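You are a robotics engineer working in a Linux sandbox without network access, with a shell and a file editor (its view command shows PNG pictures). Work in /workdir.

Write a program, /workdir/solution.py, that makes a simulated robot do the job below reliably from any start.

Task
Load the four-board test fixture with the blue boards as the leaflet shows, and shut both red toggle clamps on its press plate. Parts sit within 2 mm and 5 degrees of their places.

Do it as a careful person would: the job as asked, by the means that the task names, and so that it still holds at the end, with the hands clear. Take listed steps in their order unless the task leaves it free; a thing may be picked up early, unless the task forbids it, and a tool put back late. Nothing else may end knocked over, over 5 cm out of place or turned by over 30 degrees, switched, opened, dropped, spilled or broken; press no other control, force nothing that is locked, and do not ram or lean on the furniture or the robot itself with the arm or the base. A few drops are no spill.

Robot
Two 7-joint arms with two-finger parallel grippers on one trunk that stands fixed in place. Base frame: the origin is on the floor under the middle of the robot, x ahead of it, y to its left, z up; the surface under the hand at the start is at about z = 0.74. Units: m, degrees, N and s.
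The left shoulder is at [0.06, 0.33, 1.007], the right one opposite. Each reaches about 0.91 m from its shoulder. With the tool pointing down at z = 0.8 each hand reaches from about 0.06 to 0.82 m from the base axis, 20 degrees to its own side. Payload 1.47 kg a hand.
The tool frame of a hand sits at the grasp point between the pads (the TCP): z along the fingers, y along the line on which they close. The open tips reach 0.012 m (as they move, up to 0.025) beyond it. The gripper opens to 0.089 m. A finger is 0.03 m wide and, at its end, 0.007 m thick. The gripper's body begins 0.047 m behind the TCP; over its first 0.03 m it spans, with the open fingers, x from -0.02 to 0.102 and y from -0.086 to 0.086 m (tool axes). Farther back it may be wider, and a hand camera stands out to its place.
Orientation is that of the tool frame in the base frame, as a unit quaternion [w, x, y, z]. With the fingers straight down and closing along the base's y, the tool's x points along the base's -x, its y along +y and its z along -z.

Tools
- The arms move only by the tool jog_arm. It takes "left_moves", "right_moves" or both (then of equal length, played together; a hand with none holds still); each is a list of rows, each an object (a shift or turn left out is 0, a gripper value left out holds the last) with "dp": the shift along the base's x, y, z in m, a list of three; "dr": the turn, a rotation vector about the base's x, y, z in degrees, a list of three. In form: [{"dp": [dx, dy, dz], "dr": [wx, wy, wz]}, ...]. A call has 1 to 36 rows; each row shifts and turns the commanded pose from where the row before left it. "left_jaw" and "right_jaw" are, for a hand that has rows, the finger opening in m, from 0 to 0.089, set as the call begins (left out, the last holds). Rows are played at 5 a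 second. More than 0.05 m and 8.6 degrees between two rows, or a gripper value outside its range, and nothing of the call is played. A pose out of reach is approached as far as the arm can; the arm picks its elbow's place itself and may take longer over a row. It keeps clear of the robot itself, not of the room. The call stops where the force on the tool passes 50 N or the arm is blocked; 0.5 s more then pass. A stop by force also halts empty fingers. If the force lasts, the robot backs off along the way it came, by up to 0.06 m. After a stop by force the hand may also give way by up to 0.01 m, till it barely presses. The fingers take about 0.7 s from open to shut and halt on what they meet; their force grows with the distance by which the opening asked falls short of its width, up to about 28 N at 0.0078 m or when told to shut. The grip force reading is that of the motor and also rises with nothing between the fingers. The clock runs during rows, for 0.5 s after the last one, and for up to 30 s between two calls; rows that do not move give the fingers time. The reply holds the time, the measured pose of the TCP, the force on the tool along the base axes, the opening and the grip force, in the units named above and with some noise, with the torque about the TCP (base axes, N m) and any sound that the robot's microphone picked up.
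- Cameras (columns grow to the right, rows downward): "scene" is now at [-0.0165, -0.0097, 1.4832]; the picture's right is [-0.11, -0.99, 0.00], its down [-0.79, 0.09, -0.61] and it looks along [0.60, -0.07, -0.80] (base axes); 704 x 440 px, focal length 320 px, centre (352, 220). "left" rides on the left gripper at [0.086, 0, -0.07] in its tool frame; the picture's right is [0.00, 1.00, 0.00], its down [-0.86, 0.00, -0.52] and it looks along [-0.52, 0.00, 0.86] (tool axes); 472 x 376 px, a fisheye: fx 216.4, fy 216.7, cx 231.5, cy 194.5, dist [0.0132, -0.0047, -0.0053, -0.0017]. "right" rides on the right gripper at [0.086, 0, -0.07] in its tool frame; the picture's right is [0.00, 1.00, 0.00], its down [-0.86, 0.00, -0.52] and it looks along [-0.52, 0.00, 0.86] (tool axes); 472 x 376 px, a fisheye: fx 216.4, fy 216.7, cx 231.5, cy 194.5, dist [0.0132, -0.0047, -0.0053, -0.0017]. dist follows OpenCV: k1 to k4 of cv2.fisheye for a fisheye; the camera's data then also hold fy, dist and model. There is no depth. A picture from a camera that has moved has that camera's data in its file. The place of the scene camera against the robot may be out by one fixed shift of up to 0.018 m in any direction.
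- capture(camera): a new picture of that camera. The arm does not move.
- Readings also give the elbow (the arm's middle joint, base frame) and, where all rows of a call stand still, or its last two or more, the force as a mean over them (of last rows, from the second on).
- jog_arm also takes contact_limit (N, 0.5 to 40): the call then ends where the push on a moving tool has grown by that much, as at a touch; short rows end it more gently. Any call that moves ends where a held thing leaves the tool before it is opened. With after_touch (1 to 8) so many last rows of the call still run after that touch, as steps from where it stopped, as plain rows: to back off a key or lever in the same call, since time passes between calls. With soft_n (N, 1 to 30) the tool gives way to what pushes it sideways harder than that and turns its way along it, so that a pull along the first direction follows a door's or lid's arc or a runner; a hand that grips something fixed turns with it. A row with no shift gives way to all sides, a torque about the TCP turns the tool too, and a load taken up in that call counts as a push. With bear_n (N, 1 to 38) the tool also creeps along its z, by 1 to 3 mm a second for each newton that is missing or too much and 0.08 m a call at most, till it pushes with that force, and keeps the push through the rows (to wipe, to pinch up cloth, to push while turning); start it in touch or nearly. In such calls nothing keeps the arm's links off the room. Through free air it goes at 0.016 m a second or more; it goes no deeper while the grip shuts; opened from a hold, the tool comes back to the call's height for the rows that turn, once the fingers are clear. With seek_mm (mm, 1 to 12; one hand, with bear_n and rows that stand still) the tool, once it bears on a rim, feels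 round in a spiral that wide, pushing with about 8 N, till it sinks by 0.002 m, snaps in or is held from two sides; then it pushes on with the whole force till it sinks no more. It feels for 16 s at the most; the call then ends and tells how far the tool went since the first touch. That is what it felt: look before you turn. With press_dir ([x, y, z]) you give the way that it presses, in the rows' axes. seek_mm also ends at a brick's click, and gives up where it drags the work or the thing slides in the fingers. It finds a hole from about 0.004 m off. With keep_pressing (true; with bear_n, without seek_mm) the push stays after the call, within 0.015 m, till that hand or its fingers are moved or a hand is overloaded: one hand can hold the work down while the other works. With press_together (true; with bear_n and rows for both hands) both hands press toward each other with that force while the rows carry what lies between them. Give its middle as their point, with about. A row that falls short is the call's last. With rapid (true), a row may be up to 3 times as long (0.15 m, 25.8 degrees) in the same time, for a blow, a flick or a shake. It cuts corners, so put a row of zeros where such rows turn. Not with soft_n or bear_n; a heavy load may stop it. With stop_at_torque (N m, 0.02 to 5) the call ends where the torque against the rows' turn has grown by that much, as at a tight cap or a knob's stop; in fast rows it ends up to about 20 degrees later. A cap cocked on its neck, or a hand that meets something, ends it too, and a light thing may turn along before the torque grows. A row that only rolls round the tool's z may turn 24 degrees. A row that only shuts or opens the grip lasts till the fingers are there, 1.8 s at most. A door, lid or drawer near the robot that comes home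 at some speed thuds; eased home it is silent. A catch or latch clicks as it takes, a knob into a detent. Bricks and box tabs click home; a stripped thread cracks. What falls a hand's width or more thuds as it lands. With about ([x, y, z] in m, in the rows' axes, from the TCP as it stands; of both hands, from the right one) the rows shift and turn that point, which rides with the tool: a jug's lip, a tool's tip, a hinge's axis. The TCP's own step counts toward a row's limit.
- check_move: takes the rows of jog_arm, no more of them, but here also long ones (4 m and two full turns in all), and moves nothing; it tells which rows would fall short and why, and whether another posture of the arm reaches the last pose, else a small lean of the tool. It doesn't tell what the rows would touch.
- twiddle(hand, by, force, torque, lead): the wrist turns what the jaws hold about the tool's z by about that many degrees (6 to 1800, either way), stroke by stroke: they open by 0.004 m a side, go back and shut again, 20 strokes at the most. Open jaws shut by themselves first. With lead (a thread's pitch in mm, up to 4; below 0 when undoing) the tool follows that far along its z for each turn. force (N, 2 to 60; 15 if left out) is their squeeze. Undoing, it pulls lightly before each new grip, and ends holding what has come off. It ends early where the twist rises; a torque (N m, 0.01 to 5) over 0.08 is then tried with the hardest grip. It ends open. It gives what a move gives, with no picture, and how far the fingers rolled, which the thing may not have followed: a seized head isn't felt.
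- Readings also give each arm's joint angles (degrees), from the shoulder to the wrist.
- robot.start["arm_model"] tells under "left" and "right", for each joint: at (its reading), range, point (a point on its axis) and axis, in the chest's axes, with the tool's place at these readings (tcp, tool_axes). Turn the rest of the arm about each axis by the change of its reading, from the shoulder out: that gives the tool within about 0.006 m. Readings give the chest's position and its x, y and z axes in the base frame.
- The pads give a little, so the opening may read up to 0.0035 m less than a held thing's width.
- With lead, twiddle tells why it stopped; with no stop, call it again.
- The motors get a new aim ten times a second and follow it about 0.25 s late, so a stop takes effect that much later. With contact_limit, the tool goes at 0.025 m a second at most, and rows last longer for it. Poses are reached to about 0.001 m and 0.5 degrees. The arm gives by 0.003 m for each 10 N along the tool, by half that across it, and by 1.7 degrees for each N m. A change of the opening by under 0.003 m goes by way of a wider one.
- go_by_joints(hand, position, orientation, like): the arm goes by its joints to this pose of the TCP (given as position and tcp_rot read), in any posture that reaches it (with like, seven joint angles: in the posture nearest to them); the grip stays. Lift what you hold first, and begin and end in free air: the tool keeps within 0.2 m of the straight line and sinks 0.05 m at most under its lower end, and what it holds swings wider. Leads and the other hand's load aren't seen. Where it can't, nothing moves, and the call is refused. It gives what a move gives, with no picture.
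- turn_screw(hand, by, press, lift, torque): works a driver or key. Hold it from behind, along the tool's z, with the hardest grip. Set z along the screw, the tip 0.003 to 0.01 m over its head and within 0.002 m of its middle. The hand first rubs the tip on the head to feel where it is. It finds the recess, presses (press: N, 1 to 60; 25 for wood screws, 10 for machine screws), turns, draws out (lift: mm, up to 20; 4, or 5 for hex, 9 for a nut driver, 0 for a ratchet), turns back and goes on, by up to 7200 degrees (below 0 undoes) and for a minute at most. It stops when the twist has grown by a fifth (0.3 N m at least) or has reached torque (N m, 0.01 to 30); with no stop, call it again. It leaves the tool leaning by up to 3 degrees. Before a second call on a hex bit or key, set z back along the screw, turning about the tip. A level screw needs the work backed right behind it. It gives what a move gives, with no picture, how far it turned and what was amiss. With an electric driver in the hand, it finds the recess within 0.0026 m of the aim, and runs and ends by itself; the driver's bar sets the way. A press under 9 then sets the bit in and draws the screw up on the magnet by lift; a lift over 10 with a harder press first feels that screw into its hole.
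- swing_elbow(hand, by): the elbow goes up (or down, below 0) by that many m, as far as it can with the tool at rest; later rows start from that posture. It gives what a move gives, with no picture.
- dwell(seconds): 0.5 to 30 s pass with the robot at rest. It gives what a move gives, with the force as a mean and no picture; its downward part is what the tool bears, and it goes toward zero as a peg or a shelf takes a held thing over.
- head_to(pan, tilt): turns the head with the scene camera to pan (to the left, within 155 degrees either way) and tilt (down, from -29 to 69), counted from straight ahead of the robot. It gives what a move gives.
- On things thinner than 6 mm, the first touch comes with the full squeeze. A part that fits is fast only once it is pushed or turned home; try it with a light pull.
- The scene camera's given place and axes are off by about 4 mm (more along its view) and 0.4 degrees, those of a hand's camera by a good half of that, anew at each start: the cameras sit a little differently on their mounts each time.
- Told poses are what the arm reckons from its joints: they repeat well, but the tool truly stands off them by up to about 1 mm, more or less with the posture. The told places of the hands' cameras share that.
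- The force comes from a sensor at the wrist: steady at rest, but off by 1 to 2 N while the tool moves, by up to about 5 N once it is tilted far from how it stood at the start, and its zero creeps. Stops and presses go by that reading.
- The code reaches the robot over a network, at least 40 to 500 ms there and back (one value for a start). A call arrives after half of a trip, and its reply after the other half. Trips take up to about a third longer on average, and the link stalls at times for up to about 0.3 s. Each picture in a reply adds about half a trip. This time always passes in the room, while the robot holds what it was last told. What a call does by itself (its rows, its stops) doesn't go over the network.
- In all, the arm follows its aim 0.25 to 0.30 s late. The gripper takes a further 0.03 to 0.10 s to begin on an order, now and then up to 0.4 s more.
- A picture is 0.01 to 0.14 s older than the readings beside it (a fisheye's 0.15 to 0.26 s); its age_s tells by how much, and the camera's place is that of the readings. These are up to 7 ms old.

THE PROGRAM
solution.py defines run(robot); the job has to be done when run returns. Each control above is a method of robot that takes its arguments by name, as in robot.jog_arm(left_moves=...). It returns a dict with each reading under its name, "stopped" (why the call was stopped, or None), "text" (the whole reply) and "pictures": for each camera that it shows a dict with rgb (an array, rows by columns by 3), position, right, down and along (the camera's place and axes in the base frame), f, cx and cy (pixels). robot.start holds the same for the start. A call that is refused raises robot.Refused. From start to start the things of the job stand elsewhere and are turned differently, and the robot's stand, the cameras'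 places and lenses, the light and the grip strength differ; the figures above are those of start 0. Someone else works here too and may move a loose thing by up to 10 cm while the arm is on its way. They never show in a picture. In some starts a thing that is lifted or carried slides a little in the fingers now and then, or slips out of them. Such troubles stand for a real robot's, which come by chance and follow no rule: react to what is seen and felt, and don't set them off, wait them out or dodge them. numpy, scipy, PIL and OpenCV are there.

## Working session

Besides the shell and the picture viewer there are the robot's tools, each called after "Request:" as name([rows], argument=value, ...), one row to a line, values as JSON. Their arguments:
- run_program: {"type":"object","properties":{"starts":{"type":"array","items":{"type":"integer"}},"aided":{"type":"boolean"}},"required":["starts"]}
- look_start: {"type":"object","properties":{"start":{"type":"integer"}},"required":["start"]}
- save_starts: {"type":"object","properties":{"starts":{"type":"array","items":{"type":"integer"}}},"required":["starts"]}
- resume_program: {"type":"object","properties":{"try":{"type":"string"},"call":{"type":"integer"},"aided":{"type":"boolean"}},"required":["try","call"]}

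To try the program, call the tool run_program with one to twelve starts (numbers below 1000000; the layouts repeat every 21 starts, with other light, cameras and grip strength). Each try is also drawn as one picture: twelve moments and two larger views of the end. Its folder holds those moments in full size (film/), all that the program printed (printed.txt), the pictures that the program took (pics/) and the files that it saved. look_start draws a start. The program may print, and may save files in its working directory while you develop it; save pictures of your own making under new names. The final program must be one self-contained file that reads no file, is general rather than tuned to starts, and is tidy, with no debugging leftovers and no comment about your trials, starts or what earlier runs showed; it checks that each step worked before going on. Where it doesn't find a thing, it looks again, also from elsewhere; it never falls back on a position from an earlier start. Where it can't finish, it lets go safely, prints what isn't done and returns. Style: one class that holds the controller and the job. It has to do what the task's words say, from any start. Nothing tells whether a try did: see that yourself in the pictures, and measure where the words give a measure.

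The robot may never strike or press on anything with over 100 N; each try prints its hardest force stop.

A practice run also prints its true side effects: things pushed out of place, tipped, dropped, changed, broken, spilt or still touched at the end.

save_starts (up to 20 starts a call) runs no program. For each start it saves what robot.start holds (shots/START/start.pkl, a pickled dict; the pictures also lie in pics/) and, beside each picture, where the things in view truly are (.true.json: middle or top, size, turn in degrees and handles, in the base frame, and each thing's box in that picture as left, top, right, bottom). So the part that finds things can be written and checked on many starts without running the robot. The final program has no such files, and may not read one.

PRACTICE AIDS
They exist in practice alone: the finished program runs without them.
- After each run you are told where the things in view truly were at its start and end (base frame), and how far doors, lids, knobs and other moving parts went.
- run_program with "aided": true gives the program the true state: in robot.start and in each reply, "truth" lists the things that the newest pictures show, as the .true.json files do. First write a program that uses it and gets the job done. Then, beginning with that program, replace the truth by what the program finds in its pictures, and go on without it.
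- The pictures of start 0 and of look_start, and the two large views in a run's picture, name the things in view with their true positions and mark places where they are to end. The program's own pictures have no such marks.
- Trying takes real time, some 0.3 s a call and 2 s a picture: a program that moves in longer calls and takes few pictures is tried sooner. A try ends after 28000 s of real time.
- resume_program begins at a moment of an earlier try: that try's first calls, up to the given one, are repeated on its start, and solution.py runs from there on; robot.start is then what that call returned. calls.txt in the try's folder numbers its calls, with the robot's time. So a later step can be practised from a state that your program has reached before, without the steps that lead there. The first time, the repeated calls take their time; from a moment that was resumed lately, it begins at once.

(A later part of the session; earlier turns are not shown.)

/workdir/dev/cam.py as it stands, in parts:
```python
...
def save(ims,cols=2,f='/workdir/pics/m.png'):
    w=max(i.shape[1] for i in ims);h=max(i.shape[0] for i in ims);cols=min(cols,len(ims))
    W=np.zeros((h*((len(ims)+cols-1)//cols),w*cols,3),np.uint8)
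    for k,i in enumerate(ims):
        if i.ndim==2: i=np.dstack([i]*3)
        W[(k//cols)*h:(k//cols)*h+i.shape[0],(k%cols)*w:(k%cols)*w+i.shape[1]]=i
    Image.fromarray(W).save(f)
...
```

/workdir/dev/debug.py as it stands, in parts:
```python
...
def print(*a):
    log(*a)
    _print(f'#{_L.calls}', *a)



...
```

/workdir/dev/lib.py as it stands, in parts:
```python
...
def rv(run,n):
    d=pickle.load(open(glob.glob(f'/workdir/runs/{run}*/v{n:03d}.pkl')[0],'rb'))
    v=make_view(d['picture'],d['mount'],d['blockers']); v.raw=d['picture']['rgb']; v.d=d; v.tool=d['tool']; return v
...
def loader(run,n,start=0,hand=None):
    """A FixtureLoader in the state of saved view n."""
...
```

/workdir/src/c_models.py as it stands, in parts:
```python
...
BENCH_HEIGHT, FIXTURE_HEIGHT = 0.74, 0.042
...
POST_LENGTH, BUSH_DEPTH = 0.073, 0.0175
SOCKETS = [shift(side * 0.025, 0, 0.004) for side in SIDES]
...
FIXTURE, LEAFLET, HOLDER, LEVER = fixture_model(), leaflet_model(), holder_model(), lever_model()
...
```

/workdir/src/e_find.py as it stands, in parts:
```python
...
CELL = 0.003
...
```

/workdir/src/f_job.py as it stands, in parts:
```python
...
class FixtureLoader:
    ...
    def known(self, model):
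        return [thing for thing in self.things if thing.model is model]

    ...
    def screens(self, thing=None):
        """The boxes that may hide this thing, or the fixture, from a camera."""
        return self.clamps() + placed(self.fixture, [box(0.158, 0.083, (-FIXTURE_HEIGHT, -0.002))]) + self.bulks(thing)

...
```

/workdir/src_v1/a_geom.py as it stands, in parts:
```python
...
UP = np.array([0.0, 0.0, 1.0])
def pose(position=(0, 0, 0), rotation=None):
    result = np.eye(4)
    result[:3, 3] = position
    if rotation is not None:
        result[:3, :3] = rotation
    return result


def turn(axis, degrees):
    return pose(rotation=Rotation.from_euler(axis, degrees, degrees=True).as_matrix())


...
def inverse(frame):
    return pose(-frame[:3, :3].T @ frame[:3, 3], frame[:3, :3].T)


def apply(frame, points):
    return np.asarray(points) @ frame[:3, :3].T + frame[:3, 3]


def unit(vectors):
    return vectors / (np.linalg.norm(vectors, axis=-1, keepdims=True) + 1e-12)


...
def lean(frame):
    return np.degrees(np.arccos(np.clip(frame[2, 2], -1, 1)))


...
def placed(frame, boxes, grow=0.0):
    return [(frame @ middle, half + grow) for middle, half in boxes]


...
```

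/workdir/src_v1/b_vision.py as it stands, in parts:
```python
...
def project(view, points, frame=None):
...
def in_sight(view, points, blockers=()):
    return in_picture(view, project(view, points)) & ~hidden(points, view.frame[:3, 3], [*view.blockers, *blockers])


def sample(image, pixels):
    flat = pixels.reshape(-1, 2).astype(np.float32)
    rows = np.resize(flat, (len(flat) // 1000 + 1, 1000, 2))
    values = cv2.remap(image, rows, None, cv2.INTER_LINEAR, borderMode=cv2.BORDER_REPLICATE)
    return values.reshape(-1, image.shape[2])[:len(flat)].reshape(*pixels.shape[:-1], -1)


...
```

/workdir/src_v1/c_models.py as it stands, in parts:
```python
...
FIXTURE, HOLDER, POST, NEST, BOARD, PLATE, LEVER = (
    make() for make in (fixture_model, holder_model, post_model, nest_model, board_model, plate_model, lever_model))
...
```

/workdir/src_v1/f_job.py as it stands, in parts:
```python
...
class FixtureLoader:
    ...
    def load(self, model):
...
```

Request:
run_program(starts=[42,43,44,45,46,47,48,49], aided=true)

```text
start 42: the program ran to its end; ended at 228 s after 79 calls; force stops 0; side effects: none; picture: runs/012_start42/film.png
truly, at the start (base frame, m): guide post middle [0.758, -0.325, 0.78], turned 90.0 degrees; guide post middle [0.758, -0.375, 0.78], turned 90.0 degrees; probe nest middle [0.572, 0.298, 0.752], turned 142.0 degrees; timer board middle [0.369, -0.109, 0.749], turned -90.0 degrees; timer board middle [0.356, -0.209, 0.749], turned -170.0 degrees; timer board middle [0.349, -0.004, 0.749], turned 110.0 degrees; timer board middle [0.474, -0.047, 0.757], turned -132.0 degrees; press plate middle [0.579, -0.439, 0.772], turned -96.0 degrees; second clamp bar middle [0.638, -0.188, 0.871], turned to 88.0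 degrees (shut 0.0, open 88.0); second toggle clamp middle [0.638, -0.227, 0.854], turned to 58.0 degrees (shut 0.0, open 58.0); first clamp bar middle [0.638, 0.088, 0.871], turned to 88.0 degrees (shut 0.0, open 88.0); first toggle clamp middle [0.638, 0.128, 0.854], turned to 58.0 degrees (shut 0.0, open 58.0)
truly, at the end (base frame, m): guide post middle [0.689, -0.219, 0.776], turned 98.0 degrees; guide post middle [0.809, -0.354, 0.745], turned -45.0 degrees; probe nest middle [0.572, 0.298, 0.752], turned 142.0 degrees; timer board middle [0.369, -0.109, 0.749], turned -90.0 degrees; timer board middle [0.356, -0.209, 0.749], turned -170.0 degrees; timer board middle [0.349, -0.004, 0.749], turned 110.0 degrees; timer board middle [0.474, -0.047, 0.757], turned -132.0 degrees; press plate middle [0.579, -0.439, 0.772], turned -96.0 degrees; second toggle clamp middle [0.638, -0.227, 0.854], turned to 58.0 degrees (shut 0.0, open 58.0); second clamp bar middle [0.638, -0.188, 0.871], turned to 88.0 degrees (shut 0.0, open 88.0); first toggle clamp middle [0.638, 0.128, 0.854], turned to 58.0 degrees (shut 0.0, open 58.0); first clamp bar middle [0.638, 0.088, 0.871], turned to 88.0 degrees (shut 0.0, open 88.0)
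truly, parts that move: second clamp bar turns from 0 (shut) to 88 (open) degrees: 88 at the start, 88 to 88 on the way, 88 at the end; second toggle clamp turns from 0 (shut) to 58 (open) degrees: 58 at the start, 58 to 58 on the way, 58 at the end; first clamp bar turns from 0 (shut) to 88 (open) degrees: 88 at the start, 88 to 88 on the way, 88 at the end; first toggle clamp turns from 0 (shut) to 58 (open) degrees: 58 at the start, 58 to 58 on the way, 58 at the end
#79 cpu 14.676029415

start 43: the program ran to its end; ended at 218 s after 76 calls; force stops 0; side effects: none; picture: runs/012_start43/film.png
truly, at the start (base frame, m): guide post middle [0.758, -0.275, 0.78], turned 90.0 degrees; guide post middle [0.758, -0.325, 0.78], turned 90.0 degrees; probe nest middle [0.525, 0.39, 0.752], turned 158.0 degrees; timer board middle [0.564, 0.221, 0.749], turned -91.0 degrees; timer board middle [0.358, -0.006, 0.749], turned 8.0 degrees; timer board middle [0.649, 0.233, 0.749], turned -17.0 degrees; timer board middle [0.496, -0.04, 0.758], turned -130.0 degrees; press plate middle [0.502, -0.337, 0.772], turned -152.0 degrees; first clamp bar middle [0.638, 0.138, 0.871], turned to 88.0 degrees (shut 0.0, open 88.0); first toggle clamp middle [0.638, 0.178, 0.854], turned to 58.0 degrees (shut 0.0, open 58.0); second clamp bar middle [0.638, -0.138, 0.871], turned to 88.0 degrees (shut 0.0, open 88.0); second toggle clamp middle [0.638, -0.177, 0.854], turned to 58.0 degrees (shut 0.0, open 58.0)
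truly, at the end (base frame, m): guide post middle [0.691, -0.276, 0.776], turned 88.0 degrees; guide post middle [0.625, -0.347, 0.745], turned 10.0 degrees; probe nest middle [0.525, 0.39, 0.752], turned 158.0 degrees; timer board middle [0.564, 0.221, 0.749], turned -91.0 degrees; timer board middle [0.358, -0.006, 0.749], turned 8.0 degrees; timer board middle [0.649, 0.233, 0.749], turned -17.0 degrees; timer board middle [0.496, -0.04, 0.758], turned -130.0 degrees; press plate middle [0.502, -0.337, 0.772], turned -152.0 degrees; first toggle clamp middle [0.638, 0.178, 0.854], turned to 58.0 degrees (shut 0.0, open 58.0); second toggle clamp middle [0.638, -0.177, 0.854], turned to 58.0 degrees (shut 0.0, open 58.0); first clamp bar middle [0.638, 0.138, 0.871], turned to 88.0 degrees (shut 0.0, open 88.0); second clamp bar middle [0.638, -0.138, 0.871], turned to 88.0 degrees (shut 0.0, open 88.0)
truly, parts that move: first clamp bar turns from 0 (shut) to 88 (open) degrees: 88 at the start, 88 to 88 on the way, 88 at the end; first toggle clamp turns from 0 (shut) to 58 (open) degrees: 58 at the start, 58 to 58 on the way, 58 at the end; second clamp bar turns from 0 (shut) to 88 (open) degrees: 88 at the start, 88 to 88 on the way, 88 at the end; second toggle clamp turns from 0 (shut) to 58 (open) degrees: 58 at the start, 58 to 58 on the way, 58 at the end
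#76 cpu 34.880700012

start 44: the program ran to its end; ended at 220 s after 103 calls; force stops 0; side effects: none; picture: runs/012_start44/film.png
truly, at the start (base frame, m): guide post middle [0.808, -0.325, 0.78], turned 90.0 degrees; guide post middle [0.808, -0.375, 0.78], turned 90.0 degrees; probe nest middle [0.59, 0.299, 0.752], turned -6.0 degrees; timer board middle [0.432, 0.156, 0.749], turned 12.0 degrees; timer board middle [0.496, 0.055, 0.754], turned 59.0 degrees; timer board middle [0.734, -0.294, 0.749], turned 21.0 degrees; timer board middle [0.428, -0.067, 0.749], turned -7.0 degrees; press plate middle [0.537, -0.403, 0.772], turned 58.0 degrees; first clamp bar middle [0.688, 0.088, 0.871], turned to 88.0 degrees (shut 0.0, open 88.0); first toggle clamp middle [0.688, 0.128, 0.854], turned to 58.0 degrees (shut 0.0, open 58.0); second clamp bar middle [0.688, -0.188, 0.871], turned to 88.0 degrees (shut 0.0, open 88.0); second toggle clamp middle [0.688, -0.227, 0.854], turned to 58.0 degrees (shut 0.0, open 58.0)
truly, at the end (base frame, m): guide post middle [0.718, -0.119, 0.787], turned -146.0 degrees; guide post middle [0.725, -0.352, 0.745], turned -19.0 degrees; probe nest middle [0.59, 0.299, 0.752], turned -6.0 degrees; timer board middle [0.432, 0.156, 0.749], turned 12.0 degrees; timer board middle [0.496, 0.055, 0.754], turned 59.0 degrees; timer board middle [0.734, -0.294, 0.749], turned 21.0 degrees; timer board middle [0.428, -0.067, 0.749], turned -7.0 degrees; press plate middle [0.537, -0.403, 0.772], turned 58.0 degrees; second toggle clamp middle [0.688, -0.227, 0.854], turned to 58.0 degrees (shut 0.0, open 58.0); second clamp bar middle [0.688, -0.188, 0.871], turned to 88.0 degrees (shut 0.0,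 open 88.0)
truly, parts that move: first clamp bar turns from 0 (shut) to 88 (open) degrees: 88 at the start, 88 to 88 on the way, 88 at the end; first toggle clamp turns from 0 (shut) to 58 (open) degrees: 58 at the start, 58 to 58 on the way, 58 at the end; second clamp bar turns from 0 (shut) to 88 (open) degrees: 88 at the start, 88 to 88 on the way, 88 at the end; second toggle clamp turns from 0 (shut) to 58 (open) degrees: 58 at the start, 58 to 58 on the way, 58 at the end
#103 cpu 21.158203803

start 45: the program ran to its end; ended at 182 s after 80 calls; force stops 0; side effects: none; picture: runs/012_start45/film.png
truly, at the start (base frame, m): guide post middle [0.758, -0.325, 0.78], turned 90.0 degrees; guide post middle [0.758, -0.375, 0.78], turned 90.0 degrees; probe nest middle [0.559, 0.301, 0.752], turned 18.0 degrees; timer board middle [0.493, 0.047, 0.758], turned -89.0 degrees; timer board middle [0.4, -0.264, 0.749], turned -28.0 degrees; timer board middle [0.404, -0.103, 0.749], turned -155.0 degrees; timer board middle [0.381, 0.043, 0.749], turned 40.0 degrees; press plate middle [0.58, -0.431, 0.772], turned -75.0 degrees; first clamp bar middle [0.638, 0.088, 0.871], turned to 88.0 degrees (shut 0.0, open 88.0); first toggle clamp middle [0.638, 0.127, 0.854], turned to 58.0 degrees (shut 0.0, open 58.0); second clamp bar middle [0.638, -0.188, 0.871], turned to 88.0 degrees (shut 0.0, open 88.0); second toggle clamp middle [0.638, -0.227, 0.854], turned to 58.0 degrees (shut 0.0, open 58.0)
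truly, at the end (base frame, m): guide post middle [0.796, -0.325, 0.756], turned 95.0 degrees; guide post middle [0.689, -0.207, 0.818], turned 99.0 degrees; probe nest middle [0.559, 0.301, 0.752], turned 18.0 degrees; timer board middle [0.493, 0.047, 0.758], turned -89.0 degrees; timer board middle [0.4, -0.264, 0.749], turned -28.0 degrees; timer board middle [0.404, -0.103, 0.749], turned -155.0 degrees; timer board middle [0.381, 0.043, 0.749], turned 40.0 degrees; press plate middle [0.58, -0.431, 0.772], turned -75.0 degrees; second clamp bar middle [0.638, -0.188, 0.871], turned to 88.0 degrees (shut 0.0, open 88.0); second toggle clamp middle [0.638, -0.227, 0.854], turned to 58.0 degrees (shut 0.0, open 58.0); leaflet middle [0.861, 0.026, 0.873], turned -90.0 degrees; first clamp bar middle [0.638, 0.088, 0.871], turned to 88.0 degrees (shut 0.0, open 88.0); first toggle clamp middle [0.638, 0.127, 0.854], turned to 58.0 degrees (shut 0.0, open 58.0)
truly, parts that move: first clamp bar turns from 0 (shut) to 88 (open) degrees: 88 at the start, 88 to 88 on the way, 88 at the end; first toggle clamp turns from 0 (shut) to 58 (open) degrees: 58 at the start, 58 to 58 on the way, 58 at the end; second clamp bar turns from 0 (shut) to 88 (open) degrees: 88 at the start, 88 to 88 on the way, 88 at the end; second toggle clamp turns from 0 (shut) to 58 (open) degrees: 58 at the start, 58 to 58 on the way, 58 at the end
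#80 cpu 15.603560295

start 46: the program ran to its end; ended at 228 s after 77 calls; force stops 0; side effects: none; picture: runs/012_start46/film.png
truly, at the start (base frame, m): guide post middle [0.758, -0.325, 0.78], turned 90.0 degrees; guide post middle [0.758, -0.375, 0.78], turned 90.0 degrees; probe nest middle [0.588, 0.299, 0.752], turned 147.0 degrees; timer board middle [0.489, 0.007, 0.758], turned -92.0 degrees; timer board middle [0.318, -0.091, 0.749], turned -91.0 degrees; timer board middle [0.482, -0.079, 0.758], turned -15.0 degrees; timer board middle [0.668, -0.293, 0.749], turned 10.0 degrees; press plate middle [0.597, -0.453, 0.772], turned 170.0 degrees; first clamp bar middle [0.638, 0.088, 0.871], turned to 88.0 degrees (shut 0.0, open 88.0); first toggle clamp middle [0.638, 0.128, 0.854], turned to 58.0 degrees (shut 0.0, open 58.0)
truly, at the end (base frame, m): guide post middle [0.69, -0.295, 0.778], turned 111.0 degrees; guide post middle [0.732, -0.361, 0.745], turned 8.0 degrees; probe nest middle [0.588, 0.299, 0.752], turned 147.0 degrees; timer board middle [0.489, 0.007, 0.758], turned -92.0 degrees; timer board middle [0.318, -0.091, 0.749], turned -91.0 degrees; timer board middle [0.482, -0.079, 0.758], turned -15.0 degrees; timer board middle [0.668, -0.293, 0.749], turned 10.0 degrees; press plate middle [0.597, -0.453, 0.772], turned 170.0 degrees; second toggle clamp middle [0.638, -0.227, 0.854], turned to 58.0 degrees (shut 0.0, open 58.0); second clamp bar middle [0.638, -0.188, 0.871], turned to 88.0 degrees (shut 0.0, open 88.0); first toggle clamp middle [0.638, 0.128, 0.854], turned to 58.0 degrees (shut 0.0, open 58.0); first clamp bar middle [0.638, 0.088, 0.871], turned to 88.0 degrees (shut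 0.0, open 88.0)
truly, parts that move: first clamp bar turns from 0 (shut) to 88 (open) degrees: 88 at the start, 88 to 88 on the way, 88 at the end; first toggle clamp turns from 0 (shut) to 58 (open) degrees: 58 at the start, 58 to 58 on the way, 58 at the end; second toggle clamp turns from 0 (shut) to 58 (open) degrees: 58 at the start, 58 to 58 on the way, 58 at the end; second clamp bar turns from 0 (shut) to 88 (open) degrees: 88 at the start, 88 to 88 on the way, 88 at the end
#77 cpu 14.904159946

start 47: the program ran to its end; ended at 205 s after 74 calls; force stops 0; side effects: none; picture: runs/012_start47/film.png
truly, at the start (base frame, m): guide post middle [0.808, -0.325, 0.78], turned 90.0 degrees; guide post middle [0.808, -0.375, 0.78], turned 90.0 degrees; probe nest middle [0.638, 0.334, 0.752], turned 131.0 degrees; timer board middle [0.458, -0.075, 0.749], turned 83.0 degrees; timer board middle [0.428, 0.061, 0.749], turned -18.0 degrees; timer board middle [0.55, -0.09, 0.758], turned -179.0 degrees; timer board middle [0.454, -0.224, 0.749], turned 144.0 degrees; press plate middle [0.608, -0.401, 0.772], turned 159.0 degrees; first clamp bar middle [0.688, 0.088, 0.871], turned to 88.0 degrees (shut 0.0, open 88.0); first toggle clamp middle [0.688, 0.128, 0.854], turned to 58.0 degrees (shut 0.0, open 58.0); second clamp bar middle [0.688, -0.188, 0.871], turned to 88.0 degrees (shut 0.0, open 88.0); second toggle clamp middle [0.688, -0.227, 0.854], turned to 58.0 degrees (shut 0.0, open 58.0)
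truly, at the end (base frame, m): guide post middle [0.773, -0.313, 0.745], turned 147.0 degrees; guide post middle [0.743, -0.345, 0.776], turned 93.0 degrees; probe nest middle [0.638, 0.334, 0.752], turned 131.0 degrees; timer board middle [0.458, -0.075, 0.749], turned 83.0 degrees; timer board middle [0.428, 0.061, 0.749], turned -18.0 degrees; timer board middle [0.55, -0.09, 0.758], turned -179.0 degrees; timer board middle [0.454, -0.224, 0.749], turned 144.0 degrees; press plate middle [0.608, -0.401, 0.772], turned 159.0 degrees; second toggle clamp middle [0.688, -0.227, 0.854], turned to 58.0 degrees (shut 0.0, open 58.0); second clamp bar middle [0.688, -0.188, 0.871], turned to 88.0 degrees (shut 0.0, open 88.0)
truly, parts that move: first clamp bar turns from 0 (shut) to 88 (open) degrees: 88 at the start, 88 to 88 on the way, 88 at the end; first toggle clamp turns from 0 (shut) to 58 (open) degrees: 58 at the start, 58 to 58 on the way, 58 at the end; second clamp bar turns from 0 (shut) to 88 (open) degrees: 88 at the start, 88 to 88 on the way, 88 at the end; second toggle clamp turns from 0 (shut) to 58 (open) degrees: 58 at the start, 58 to 58 on the way, 58 at the end
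#74 cpu 14.076768254

start 48: the program ran to its end; ended at 186 s after 71 calls; force stops 0; side effects: none; picture: runs/012_start48/film.png
truly, at the start (base frame, m): guide post middle [0.808, -0.325, 0.78], turned 90.0 degrees; guide post middle [0.808, -0.375, 0.78], turned 90.0 degrees; probe nest middle [0.661, 0.3, 0.752], turned -42.0 degrees; timer board middle [0.456, 0.066, 0.749], turned -20.0 degrees; timer board middle [0.561, -0.108, 0.757], turned -111.0 degrees; timer board middle [0.44, -0.066, 0.749], turned -161.0 degrees; timer board middle [0.506, -0.236, 0.754], turned -173.0 degrees; press plate middle [0.535, -0.384, 0.772], turned 7.0 degrees; first clamp bar middle [0.688, 0.088, 0.871], turned to 88.0 degrees (shut 0.0, open 88.0); first toggle clamp middle [0.688, 0.128, 0.854], turned to 58.0 degrees (shut 0.0, open 58.0); second clamp bar middle [0.688, -0.188, 0.871], turned to 88.0 degrees (shut 0.0, open 88.0); second toggle clamp middle [0.688, -0.227, 0.854], turned to 58.0 degrees (shut 0.0, open 58.0)
truly, at the end (base frame, m): guide post middle [0.761, -0.324, 0.776], turned 87.0 degrees; guide post middle [0.863, -0.374, 0.745], turned 91.0 degrees; probe nest middle [0.661, 0.3, 0.752], turned -42.0 degrees; timer board middle [0.456, 0.066, 0.749], turned -20.0 degrees; timer board middle [0.561, -0.108, 0.757], turned -111.0 degrees; timer board middle [0.44, -0.066, 0.749], turned -161.0 degrees; timer board middle [0.506, -0.236, 0.754], turned -173.0 degrees; press plate middle [0.535, -0.384, 0.772], turned 7.0 degrees; second toggle clamp middle [0.688, -0.227, 0.854], turned to 58.0 degrees (shut 0.0, open 58.0); second clamp bar middle [0.688, -0.188, 0.871], turned to 88.0 degrees (shut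 0.0, open 88.0)
truly, parts that move: first clamp bar turns from 0 (shut) to 88 (open) degrees: 88 at the start, 88 to 88 on the way, 88 at the end; first toggle clamp turns from 0 (shut) to 58 (open) degrees: 58 at the start, 58 to 58 on the way, 58 at the end; second clamp bar turns from 0 (shut) to 88 (open) degrees: 88 at the start, 88 to 88 on the way, 88 at the end; second toggle clamp turns from 0 (shut) to 58 (open) degrees: 58 at the start, 58 to 58 on the way, 58 at the end
#71 cpu 24.464139613

start 49: the program ran to its end; ended at 201 s after 77 calls; force stops 0; side effects: none; picture: runs/012_start49/film.png
truly, at the start (base frame, m): guide post middle [0.758, -0.325, 0.78], turned 90.0 degrees; guide post middle [0.758, -0.375, 0.78], turned 90.0 degrees; probe nest middle [0.669, 0.321, 0.752], turned -173.0 degrees; timer board middle [0.346, -0.063, 0.749], turned -176.0 degrees; timer board middle [0.382, 0.027, 0.749], turned 108.0 degrees; timer board middle [0.491, -0.078, 0.758], turned 32.0 degrees; timer board middle [0.404, -0.16, 0.749], turned -86.0 degrees; press plate middle [0.548, -0.435, 0.772], turned -157.0 degrees; first clamp bar middle [0.638, 0.088, 0.871], turned to 88.0 degrees (shut 0.0, open 88.0); first toggle clamp middle [0.638, 0.128, 0.854], turned to 58.0 degrees (shut 0.0, open 58.0); second clamp bar middle [0.638, -0.188, 0.871], turned to 88.0 degrees (shut 0.0, open 88.0); second toggle clamp middle [0.638, -0.227, 0.854], turned to 58.0 degrees (shut 0.0, open 58.0)
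truly, at the end (base frame, m): guide post middle [0.679, -0.019, 0.787], turned 21.0 degrees; guide post middle [0.664, -0.357, 0.745], turned -120.0 degrees; probe nest middle [0.669, 0.321, 0.752], turned -173.0 degrees; timer board middle [0.346, -0.063, 0.749], turned -176.0 degrees; timer board middle [0.382, 0.027, 0.749], turned 108.0 degrees; timer board middle [0.491, -0.078, 0.758], turned 32.0 degrees; timer board middle [0.404, -0.16, 0.749], turned -86.0 degrees; press plate middle [0.548, -0.435, 0.772], turned -157.0 degrees; second toggle clamp middle [0.638, -0.227, 0.854], turned to 58.0 degrees (shut 0.0, open 58.0); second clamp bar middle [0.638, -0.188, 0.871], turned to 88.0 degrees (shut 0.0, open 88.0); first toggle clamp middle [0.638, 0.128, 0.854], turned to 58.0 degrees (shut 0.0, open 58.0); first clamp bar middle [0.638, 0.088, 0.871], turned to 88.0 degrees (shut 0.0, open 88.0)
truly, parts that move: first clamp bar turns from 0 (shut) to 88 (open) degrees: 88 at the start, 88 to 88 on the way, 88 at the end; first toggle clamp turns from 0 (shut) to 58 (open) degrees: 58 at the start, 58 to 58 on the way, 58 at the end; second clamp bar turns from 0 (shut) to 88 (open) degrees: 88 at the start, 88 to 88 on the way, 88 at the end; second toggle clamp turns from 0 (shut) to 58 (open) degrees: 58 at the start, 58 to 58 on the way, 58 at the end
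#77 cpu 14.382030466
```

```bash
cd /workdir && cat > dev/cases.py <<'EOF'
exec(open('dev/lib.py').read())
def cases(prefix='012'):
    out=[]
    for f in sorted(glob.glob(f'runs/{prefix}*/cases.pkl')):
        run=f.split('/')[1]
        for k,c in enumerate(pickle.load(open(f,'rb'))): c['run']=run; c['k']=k; out.append(c)
    return out
if __name__=='__main__':
    C=cases(); ims=[]
    for c in C:
        t=c['truth']; print(c['run'],c['after'],c['close'],t and (t['centre'],t['yaw'],t['tilt']))
    for c in C[:2]:
        for a,b in c['after'][:3]:
            ims+=[np.asarray(rv(c['run'],b).raw)]
        ims+=[np.asarray(rv(c['run'],n).raw) for n in c['close']]
    save(ims,3)
EOF
python dev/cases.py
```

```text
012_start42 [(8, 12), (9, 13), (10, 14), (5, 15), (6, 16), (7, 17)] [] ([0.809, -0.354, 0.745], -45.0, 90)
012_start42 [(8, 20), (9, 21), (10, 22), (5, 23), (6, 24), (7, 25)] [] ([0.689, -0.219, 0.776], 98.0, 0)
012_start43 [(8, 12), (9, 13), (10, 14), (5, 15), (6, 16), (7, 17)] [] ([0.625, -0.347, 0.745], 10.0, 90)
012_start43 [(8, 20), (9, 21), (10, 22), (5, 23), (6, 24), (7, 25)] [] ([0.691, -0.276, 0.776], 88.0, 0)
012_start44 [(10, 14), (11, 15), (12, 16), (5, 17), (6, 18), (7, 19)] [] ([0.725, -0.352, 0.745], -19.0, 90)
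012_start44 [(10, 22), (11, 23), (12, 24), (5, 25), (6, 26), (7, 27)] [] ([0.718, -0.119, 0.787], -146.0, 90)
012_start45 [(10, 14), (11, 15), (12, 16), (5, 17), (6, 18), (7, 19)] [] ([0.796, -0.325, 0.756], 95.0, 113)
012_start45 [(10, 22), (11, 23), (12, 24), (5, 25), (6, 26), (7, 27)] [29, 30, 31] ([0.689, -0.207, 0.818], 99.0, 0)
012_start46 [(8, 12), (9, 13), (10, 14), (5, 15), (6, 16), (7, 17)] [] ([0.732, -0.361, 0.745], 8.0, 90)
012_start46 [(8, 20), (9, 21), (10, 22), (5, 23), (6, 24), (7, 25)] [] ([0.69, -0.295, 0.778], 111.0, 0)
012_start47 [(8, 12), (9, 13), (10, 14), (5, 15), (6, 16), (7, 17)] [] ([0.773, -0.313, 0.745], 147.0, 90)
012_start47 [(8, 20), (9, 21), (10, 22), (5, 23), (6, 24), (7, 25)] [] ([0.743, -0.345, 0.776], 93.0, 0)
012_start48 [(8, 12), (9, 13), (10, 14), (5, 15), (6, 16), (7, 17)] [] ([0.863, -0.374, 0.745], 91.0, 90)
012_start48 [(8, 20), (9, 21), (10, 22), (5, 23), (6, 24), (7, 25)] [] ([0.761, -0.324, 0.776], 87.0, 0)
012_start49 [(8, 12), (9, 13), (10, 14), (5, 15), (6, 16), (7, 17)] [] ([0.679, -0.019, 0.787], 21.0, 90)
012_start49 [(8, 20), (9, 21), (10, 22), (5, 23), (6, 24), (7, 25)] [] ([0.664, -0.357, 0.745], -120.0, 90)
```

View /workdir/pics/m.png

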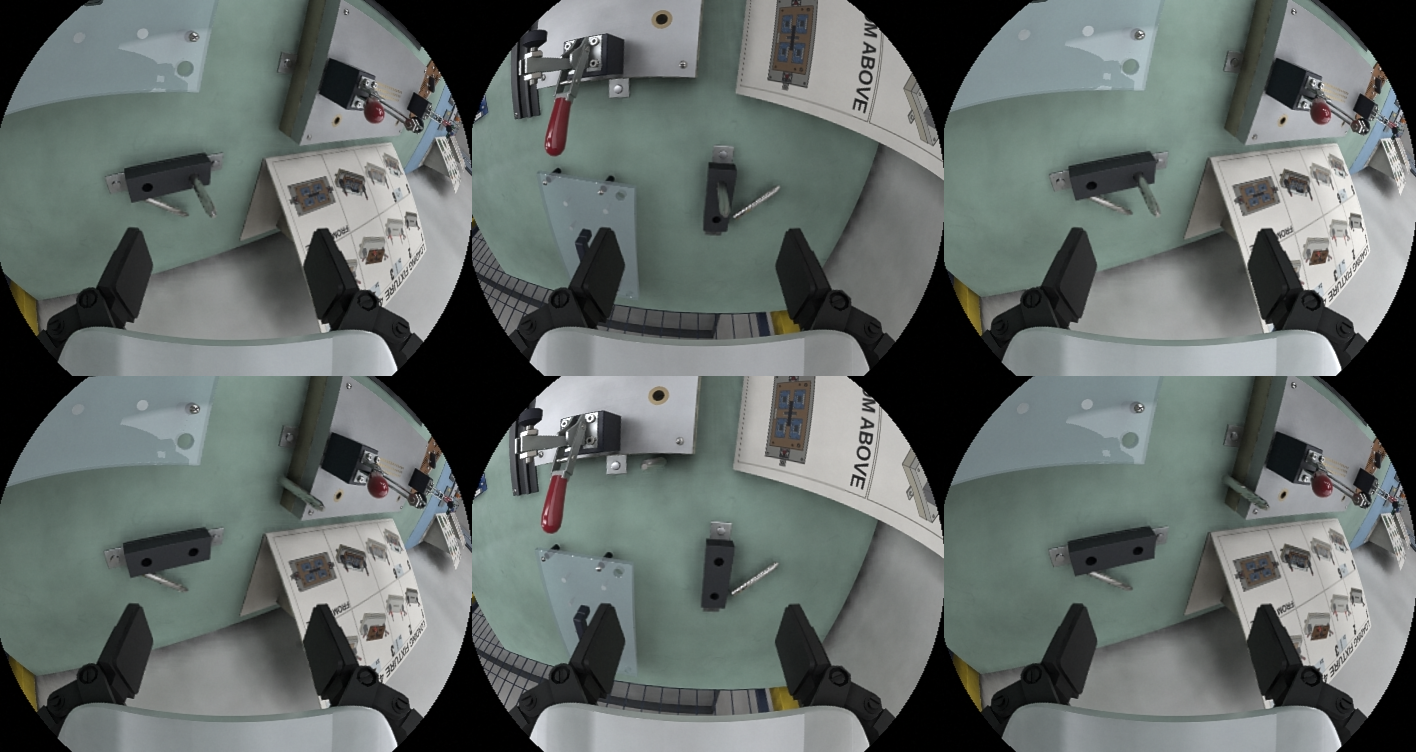

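```bash
cd /workdir && cat > dev/t10.py <<'EOF'
exec(open('dev/cases.py').read().split("if __name__")[0])
def detail_of(view):
    fine = cv2.GaussianBlur(view.rgb, (0, 0), 1)
    slope = np.linalg.norm(np.gradient(fine, axis=(0, 1)), axis=(0, 3))
    return np.dstack([fine - cv2.GaussianBlur(view.rgb, (0, 0), 25), slope])

def changed(before, after, points):
    old, new = (sample(detail_of(view), project(view, points)) for view in (before, after))
    return np.clip((np.linalg.norm(new[:, :3] - old[:, :3], axis=1) - 0.7 * old[:, 3] - 0.04) / 0.1, 0, 1)
if __name__=='__main__':
    C=cases(); ims=[]
    for c in [C[i] for i in (1,3,9,11)]:
        for a,b in c['after'][1:5]:
            va,vb=rv(c['run'],a),rv(c['run'],b)
            ctr=np.array(c['truth']['centre']); t=np.arange(-.15,.15,.001)
            P=ctr+np.stack(np.meshgrid(t,t,[0]),-1).reshape(-1,3)
            d=changed(va,vb,P)*in_sight(vb,P)
            ims.append(np.repeat((d.reshape(len(t),len(t),1)*255).astype(np.uint8),3,2))
    save(ims,4)
EOF
python dev/t10.py
```

```text
(no output)
```

View /workdir/pics/m.png

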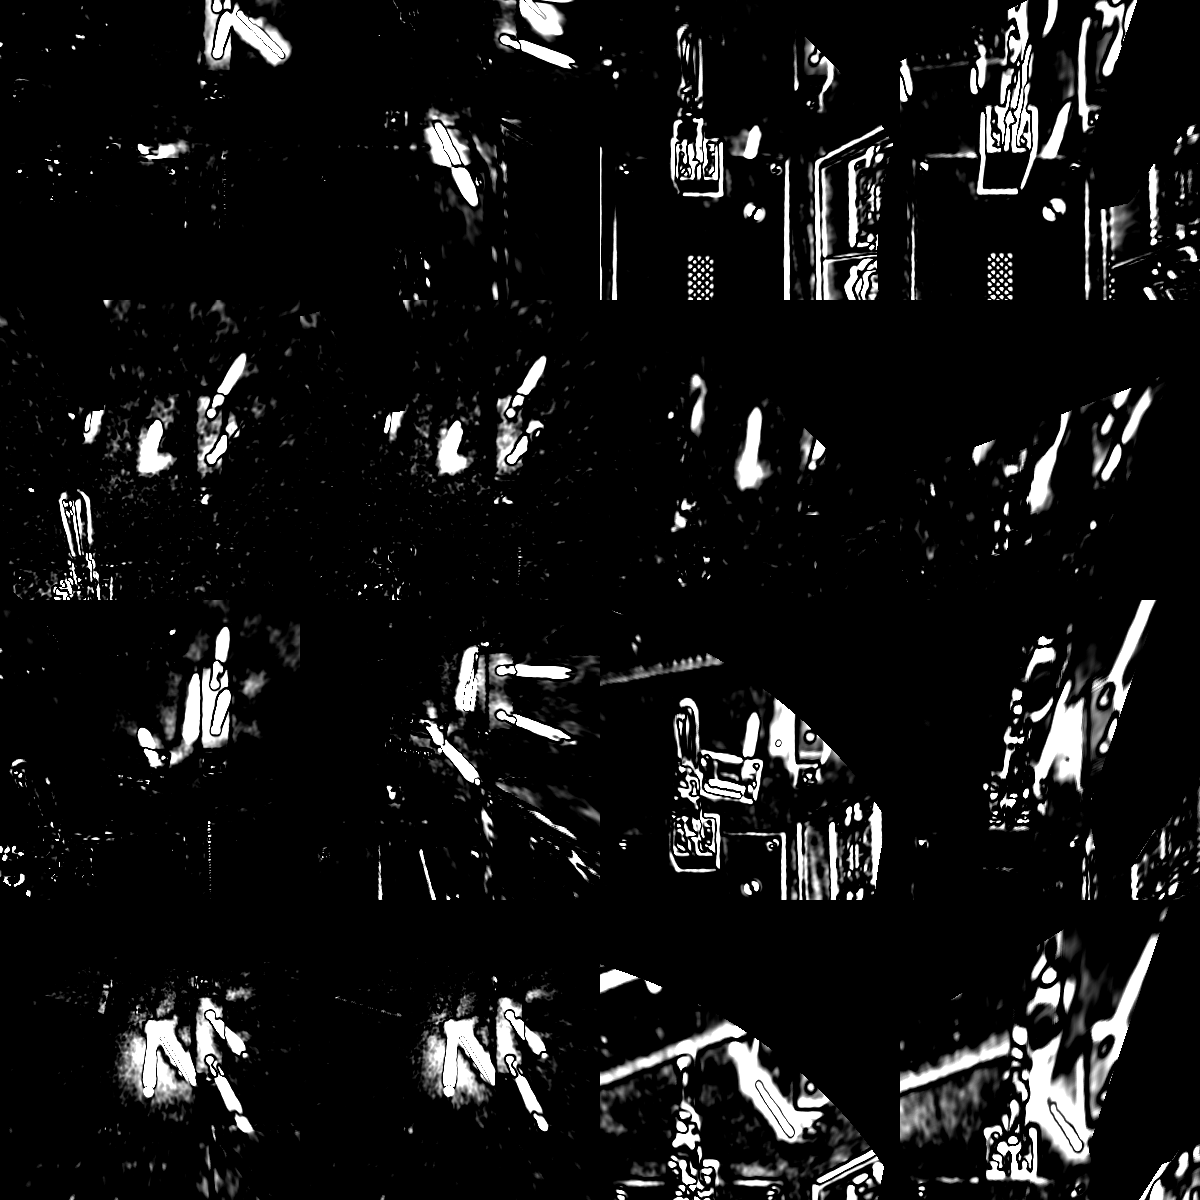

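```bash
cd /workdir && cat > dev/t10.py <<'EOF'
exec(open('dev/cases.py').read().split("if __name__")[0])
def changed(before, after, points):
    """How surely the colour at these points differs between two pictures from one place, from 0 to 1."""
    old, new = (cv2.GaussianBlur(view.rgb, (0, 0), 1) for view in (before, after))
    slope = np.linalg.norm(np.gradient(old, axis=(0, 1)), axis=(0, 3))
    old, new = sample(np.dstack([old, slope]), project(before, points)), sample(new, project(after, points))
    return np.clip((np.linalg.norm(new - old[:, :3], axis=1) - 0.6 * old[:, 3] - T0) / T1, 0, 1)

def post_along(middle, way):
    """The pose of a post with its middle here and its tip this way; its x points down as far as it can."""
    across = unit(np.cross(way, (1e-6, 0, -1)))
    return pose(middle - way * POST_LENGTH / 2, np.c_[np.cross(across, way), across, way])

def post_leads(pairs, near, screens, taken):
    ticks = np.arange(-0.18, 0.18, CELL)
    grid = np.stack(np.meshgrid(near[0] + ticks, near[1] + ticks, BENCH_HEIGHT + np.arange(0.005, 0.125, CELL), indexing='ij'), -1)
    points = grid.reshape(-1, 3)
    votes = np.zeros(len(points)); seen=np.full(len(points), 0.5)
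    for before, after in pairs:
        shows = in_sight(after, points, screens) 
        votes += shows * changed(before, after, points); seen += shows
    volume = (votes / seen)
    for b in taken: volume[(np.abs(apply(inverse(b[0]), points)) < b[1]).all(1)] = 0
    volume = np.pad(volume.reshape(grid.shape[:3]), 12)
    leads = []
    for slope in range(0, 91, 15):
        for azimuth in range(0, 180 if slope == 90 else 360, 10) if slope else [0]:
            way = (turn('z', azimuth) @ turn('y', slope))[:3, 2]
            score = sum(np.roll(volume, np.round(way * step / CELL).astype(int), (0, 1, 2)) for step in np.linspace(-0.03, 0.03, 7))[12:-12, 12:-12, 12:-12] / 7
            leads.append((score.max(), post_along(points[score.argmax()], way)))
    return sorted(leads, key=lambda lead: -lead[0])

def load(c,k=6):
    pairs=[]
    for a,b in c['after'][:k]:
        va,vb=rv(c['run'],a),rv(c['run'],b); va.frame=va.told@vb.d['mount']; pairs.append((va,vb))
    MODELS['leaflet']=LEAFLET
    L,_=loader(c['run'],c['after'][0][1])
    return L,pairs
T0,T1=0.06,0.12
if __name__=='__main__':
    C=cases()
    for c in C:
        L,pairs=load(c); t=time.time()
        taken=[b for s in SOCKETS for b in placed(L.known(HOLDER)[0].frame@s,POST.bulk,0.004)]+[b for p in L.known(POST) for b in placed(p.frame,POST.bulk,0.005)]
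        leads=post_leads(pairs,c['drop'][:3,3],L.screens(),taken)
        ctr=np.array(c['truth']['centre'])
        err=[np.linalg.norm(apply(f,UP*.0365)-ctr) for s,f in leads]
        wrong=next((s for (s,f),e in zip(leads,err) if e>0.04),0)
        print(c['run'],c['truth']['tilt'],c['truth']['yaw'],f'best {leads[0][0]:.2f} err {(apply(leads[0][1],UP*.0365)-ctr)*1e3} lean {lean(leads[0][1]):.0f} az {np.degrees(np.arctan2(leads[0][1][1,2],leads[0][1][0,2])):.0f} wrong {wrong:.2f} {time.time()-t:.1f}s',flush=True)
EOF
python dev/t10.py
```

```text
012_start42 90 -45.0 best 0.88 err [-4.362  11.7514  9.    ] lean 75 az -160 wrong 0.83 26.7s
012_start42 0 98.0 best 0.89 err [ 114.0779 -123.4896  -19.    ] lean 75 az -160 wrong 0.89 27.4s
012_start43 90 10.0 best 0.72 err [152.2547 -10.9462  15.    ] lean 60 az 110 wrong 0.72 26.5s
012_start43 0 88.0 best 0.91 err [ 2.7726  6.8318 -1.    ] lean 0 az 0 wrong 0.64 27.6s
012_start44 90 -19.0 best 0.91 err [2.1628 1.9834 6.    ] lean 90 az 70 wrong 0.70 27.2s
012_start44 90 -146.0 best 0.90 err [-2.6099 -5.0988 -6.    ] lean 90 az 130 wrong 0.47 27.1s
012_start45 113 95.0 best 0.80 err [-6.9255 12.9571  4.    ] lean 60 az 160 wrong 0.71 27.3s
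012_start45 0 99.0 best 0.91 err [-3.4017  0.719  -4.    ] lean 0 az 0 wrong 0.75 26.4s
012_start46 90 8.0 best 0.89 err [0.618  1.6627 0.    ] lean 90 az 90 wrong 0.64 27.7s
012_start46 0 111.0 best 0.91 err [-3.9216 -5.8159 -3.    ] lean 0 az 0 wrong 0.80 27.8s
012_start47 90 147.0 best 0.88 err [ 1.0961 -2.7397  0.    ] lean 90 az 60 wrong 0.73 27.5s
012_start47 0 93.0 best 0.92 err [  0.3214  12.2365 -16.    ] lean 60 az 90 wrong 0.78 26.9s
012_start48 90 91.0 best 0.87 err [-27.6742  -8.9502  21.    ] lean 45 az 180 wrong 0.82 28.0s
012_start48 0 87.0 best 0.89 err [-0.4108 -0.6208 -1.    ] lean 15 az -150 wrong 0.86 28.1s
012_start49 90 21.0 best 0.90 err [-12.1778   1.7589   6.    ] lean 75 az -80 wrong 0.00 27.2s
012_start49 90 -120.0 best 0.88 err [ 6.855  -2.2733  3.    ] lean 90 az 150 wrong 0.58 27.1s
```

```bash
cd /workdir && cat > dev/t11.py <<'EOF'
exec(open('dev/t10.py').read().split("if __name__=='__main__':\n    C=cases()\n    for")[0])
C=cases(); ims=[]
for c in C:
    t=c['truth']
    if t['tilt']!=90: continue
    L,pairs=load(c)
    ctr=np.array(t['centre']); a=np.radians(t['yaw']-90); way=np.array([np.cos(a),np.sin(a),0]); side=np.cross(UP,way)
    for _,v in sorted(pairs,key=lambda p:np.linalg.norm(p[1].frame[:3,3]-ctr))[:2]:
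        u=np.arange(-.045,.045,.0002); w=np.arange(-.012,.012,.0002)
        P=ctr+u[None,:,None]*way+w[:,None,None]*side
        px=project(v,P).astype(np.float32)
        im=cv2.remap(np.ascontiguousarray(v.raw),px[...,0],px[...,1],cv2.INTER_CUBIC)
        for x in (-.0365,.0365): im[::6,int((x+.045)/.0002)]=(255,0,0)
        for x in (-.005,.005): im[int((x+.012)/.0002),::10]=(255,0,0)
        ims.append(im)
save(ims,4)
EOF
python dev/t11.py
```

```text
(no output)
```

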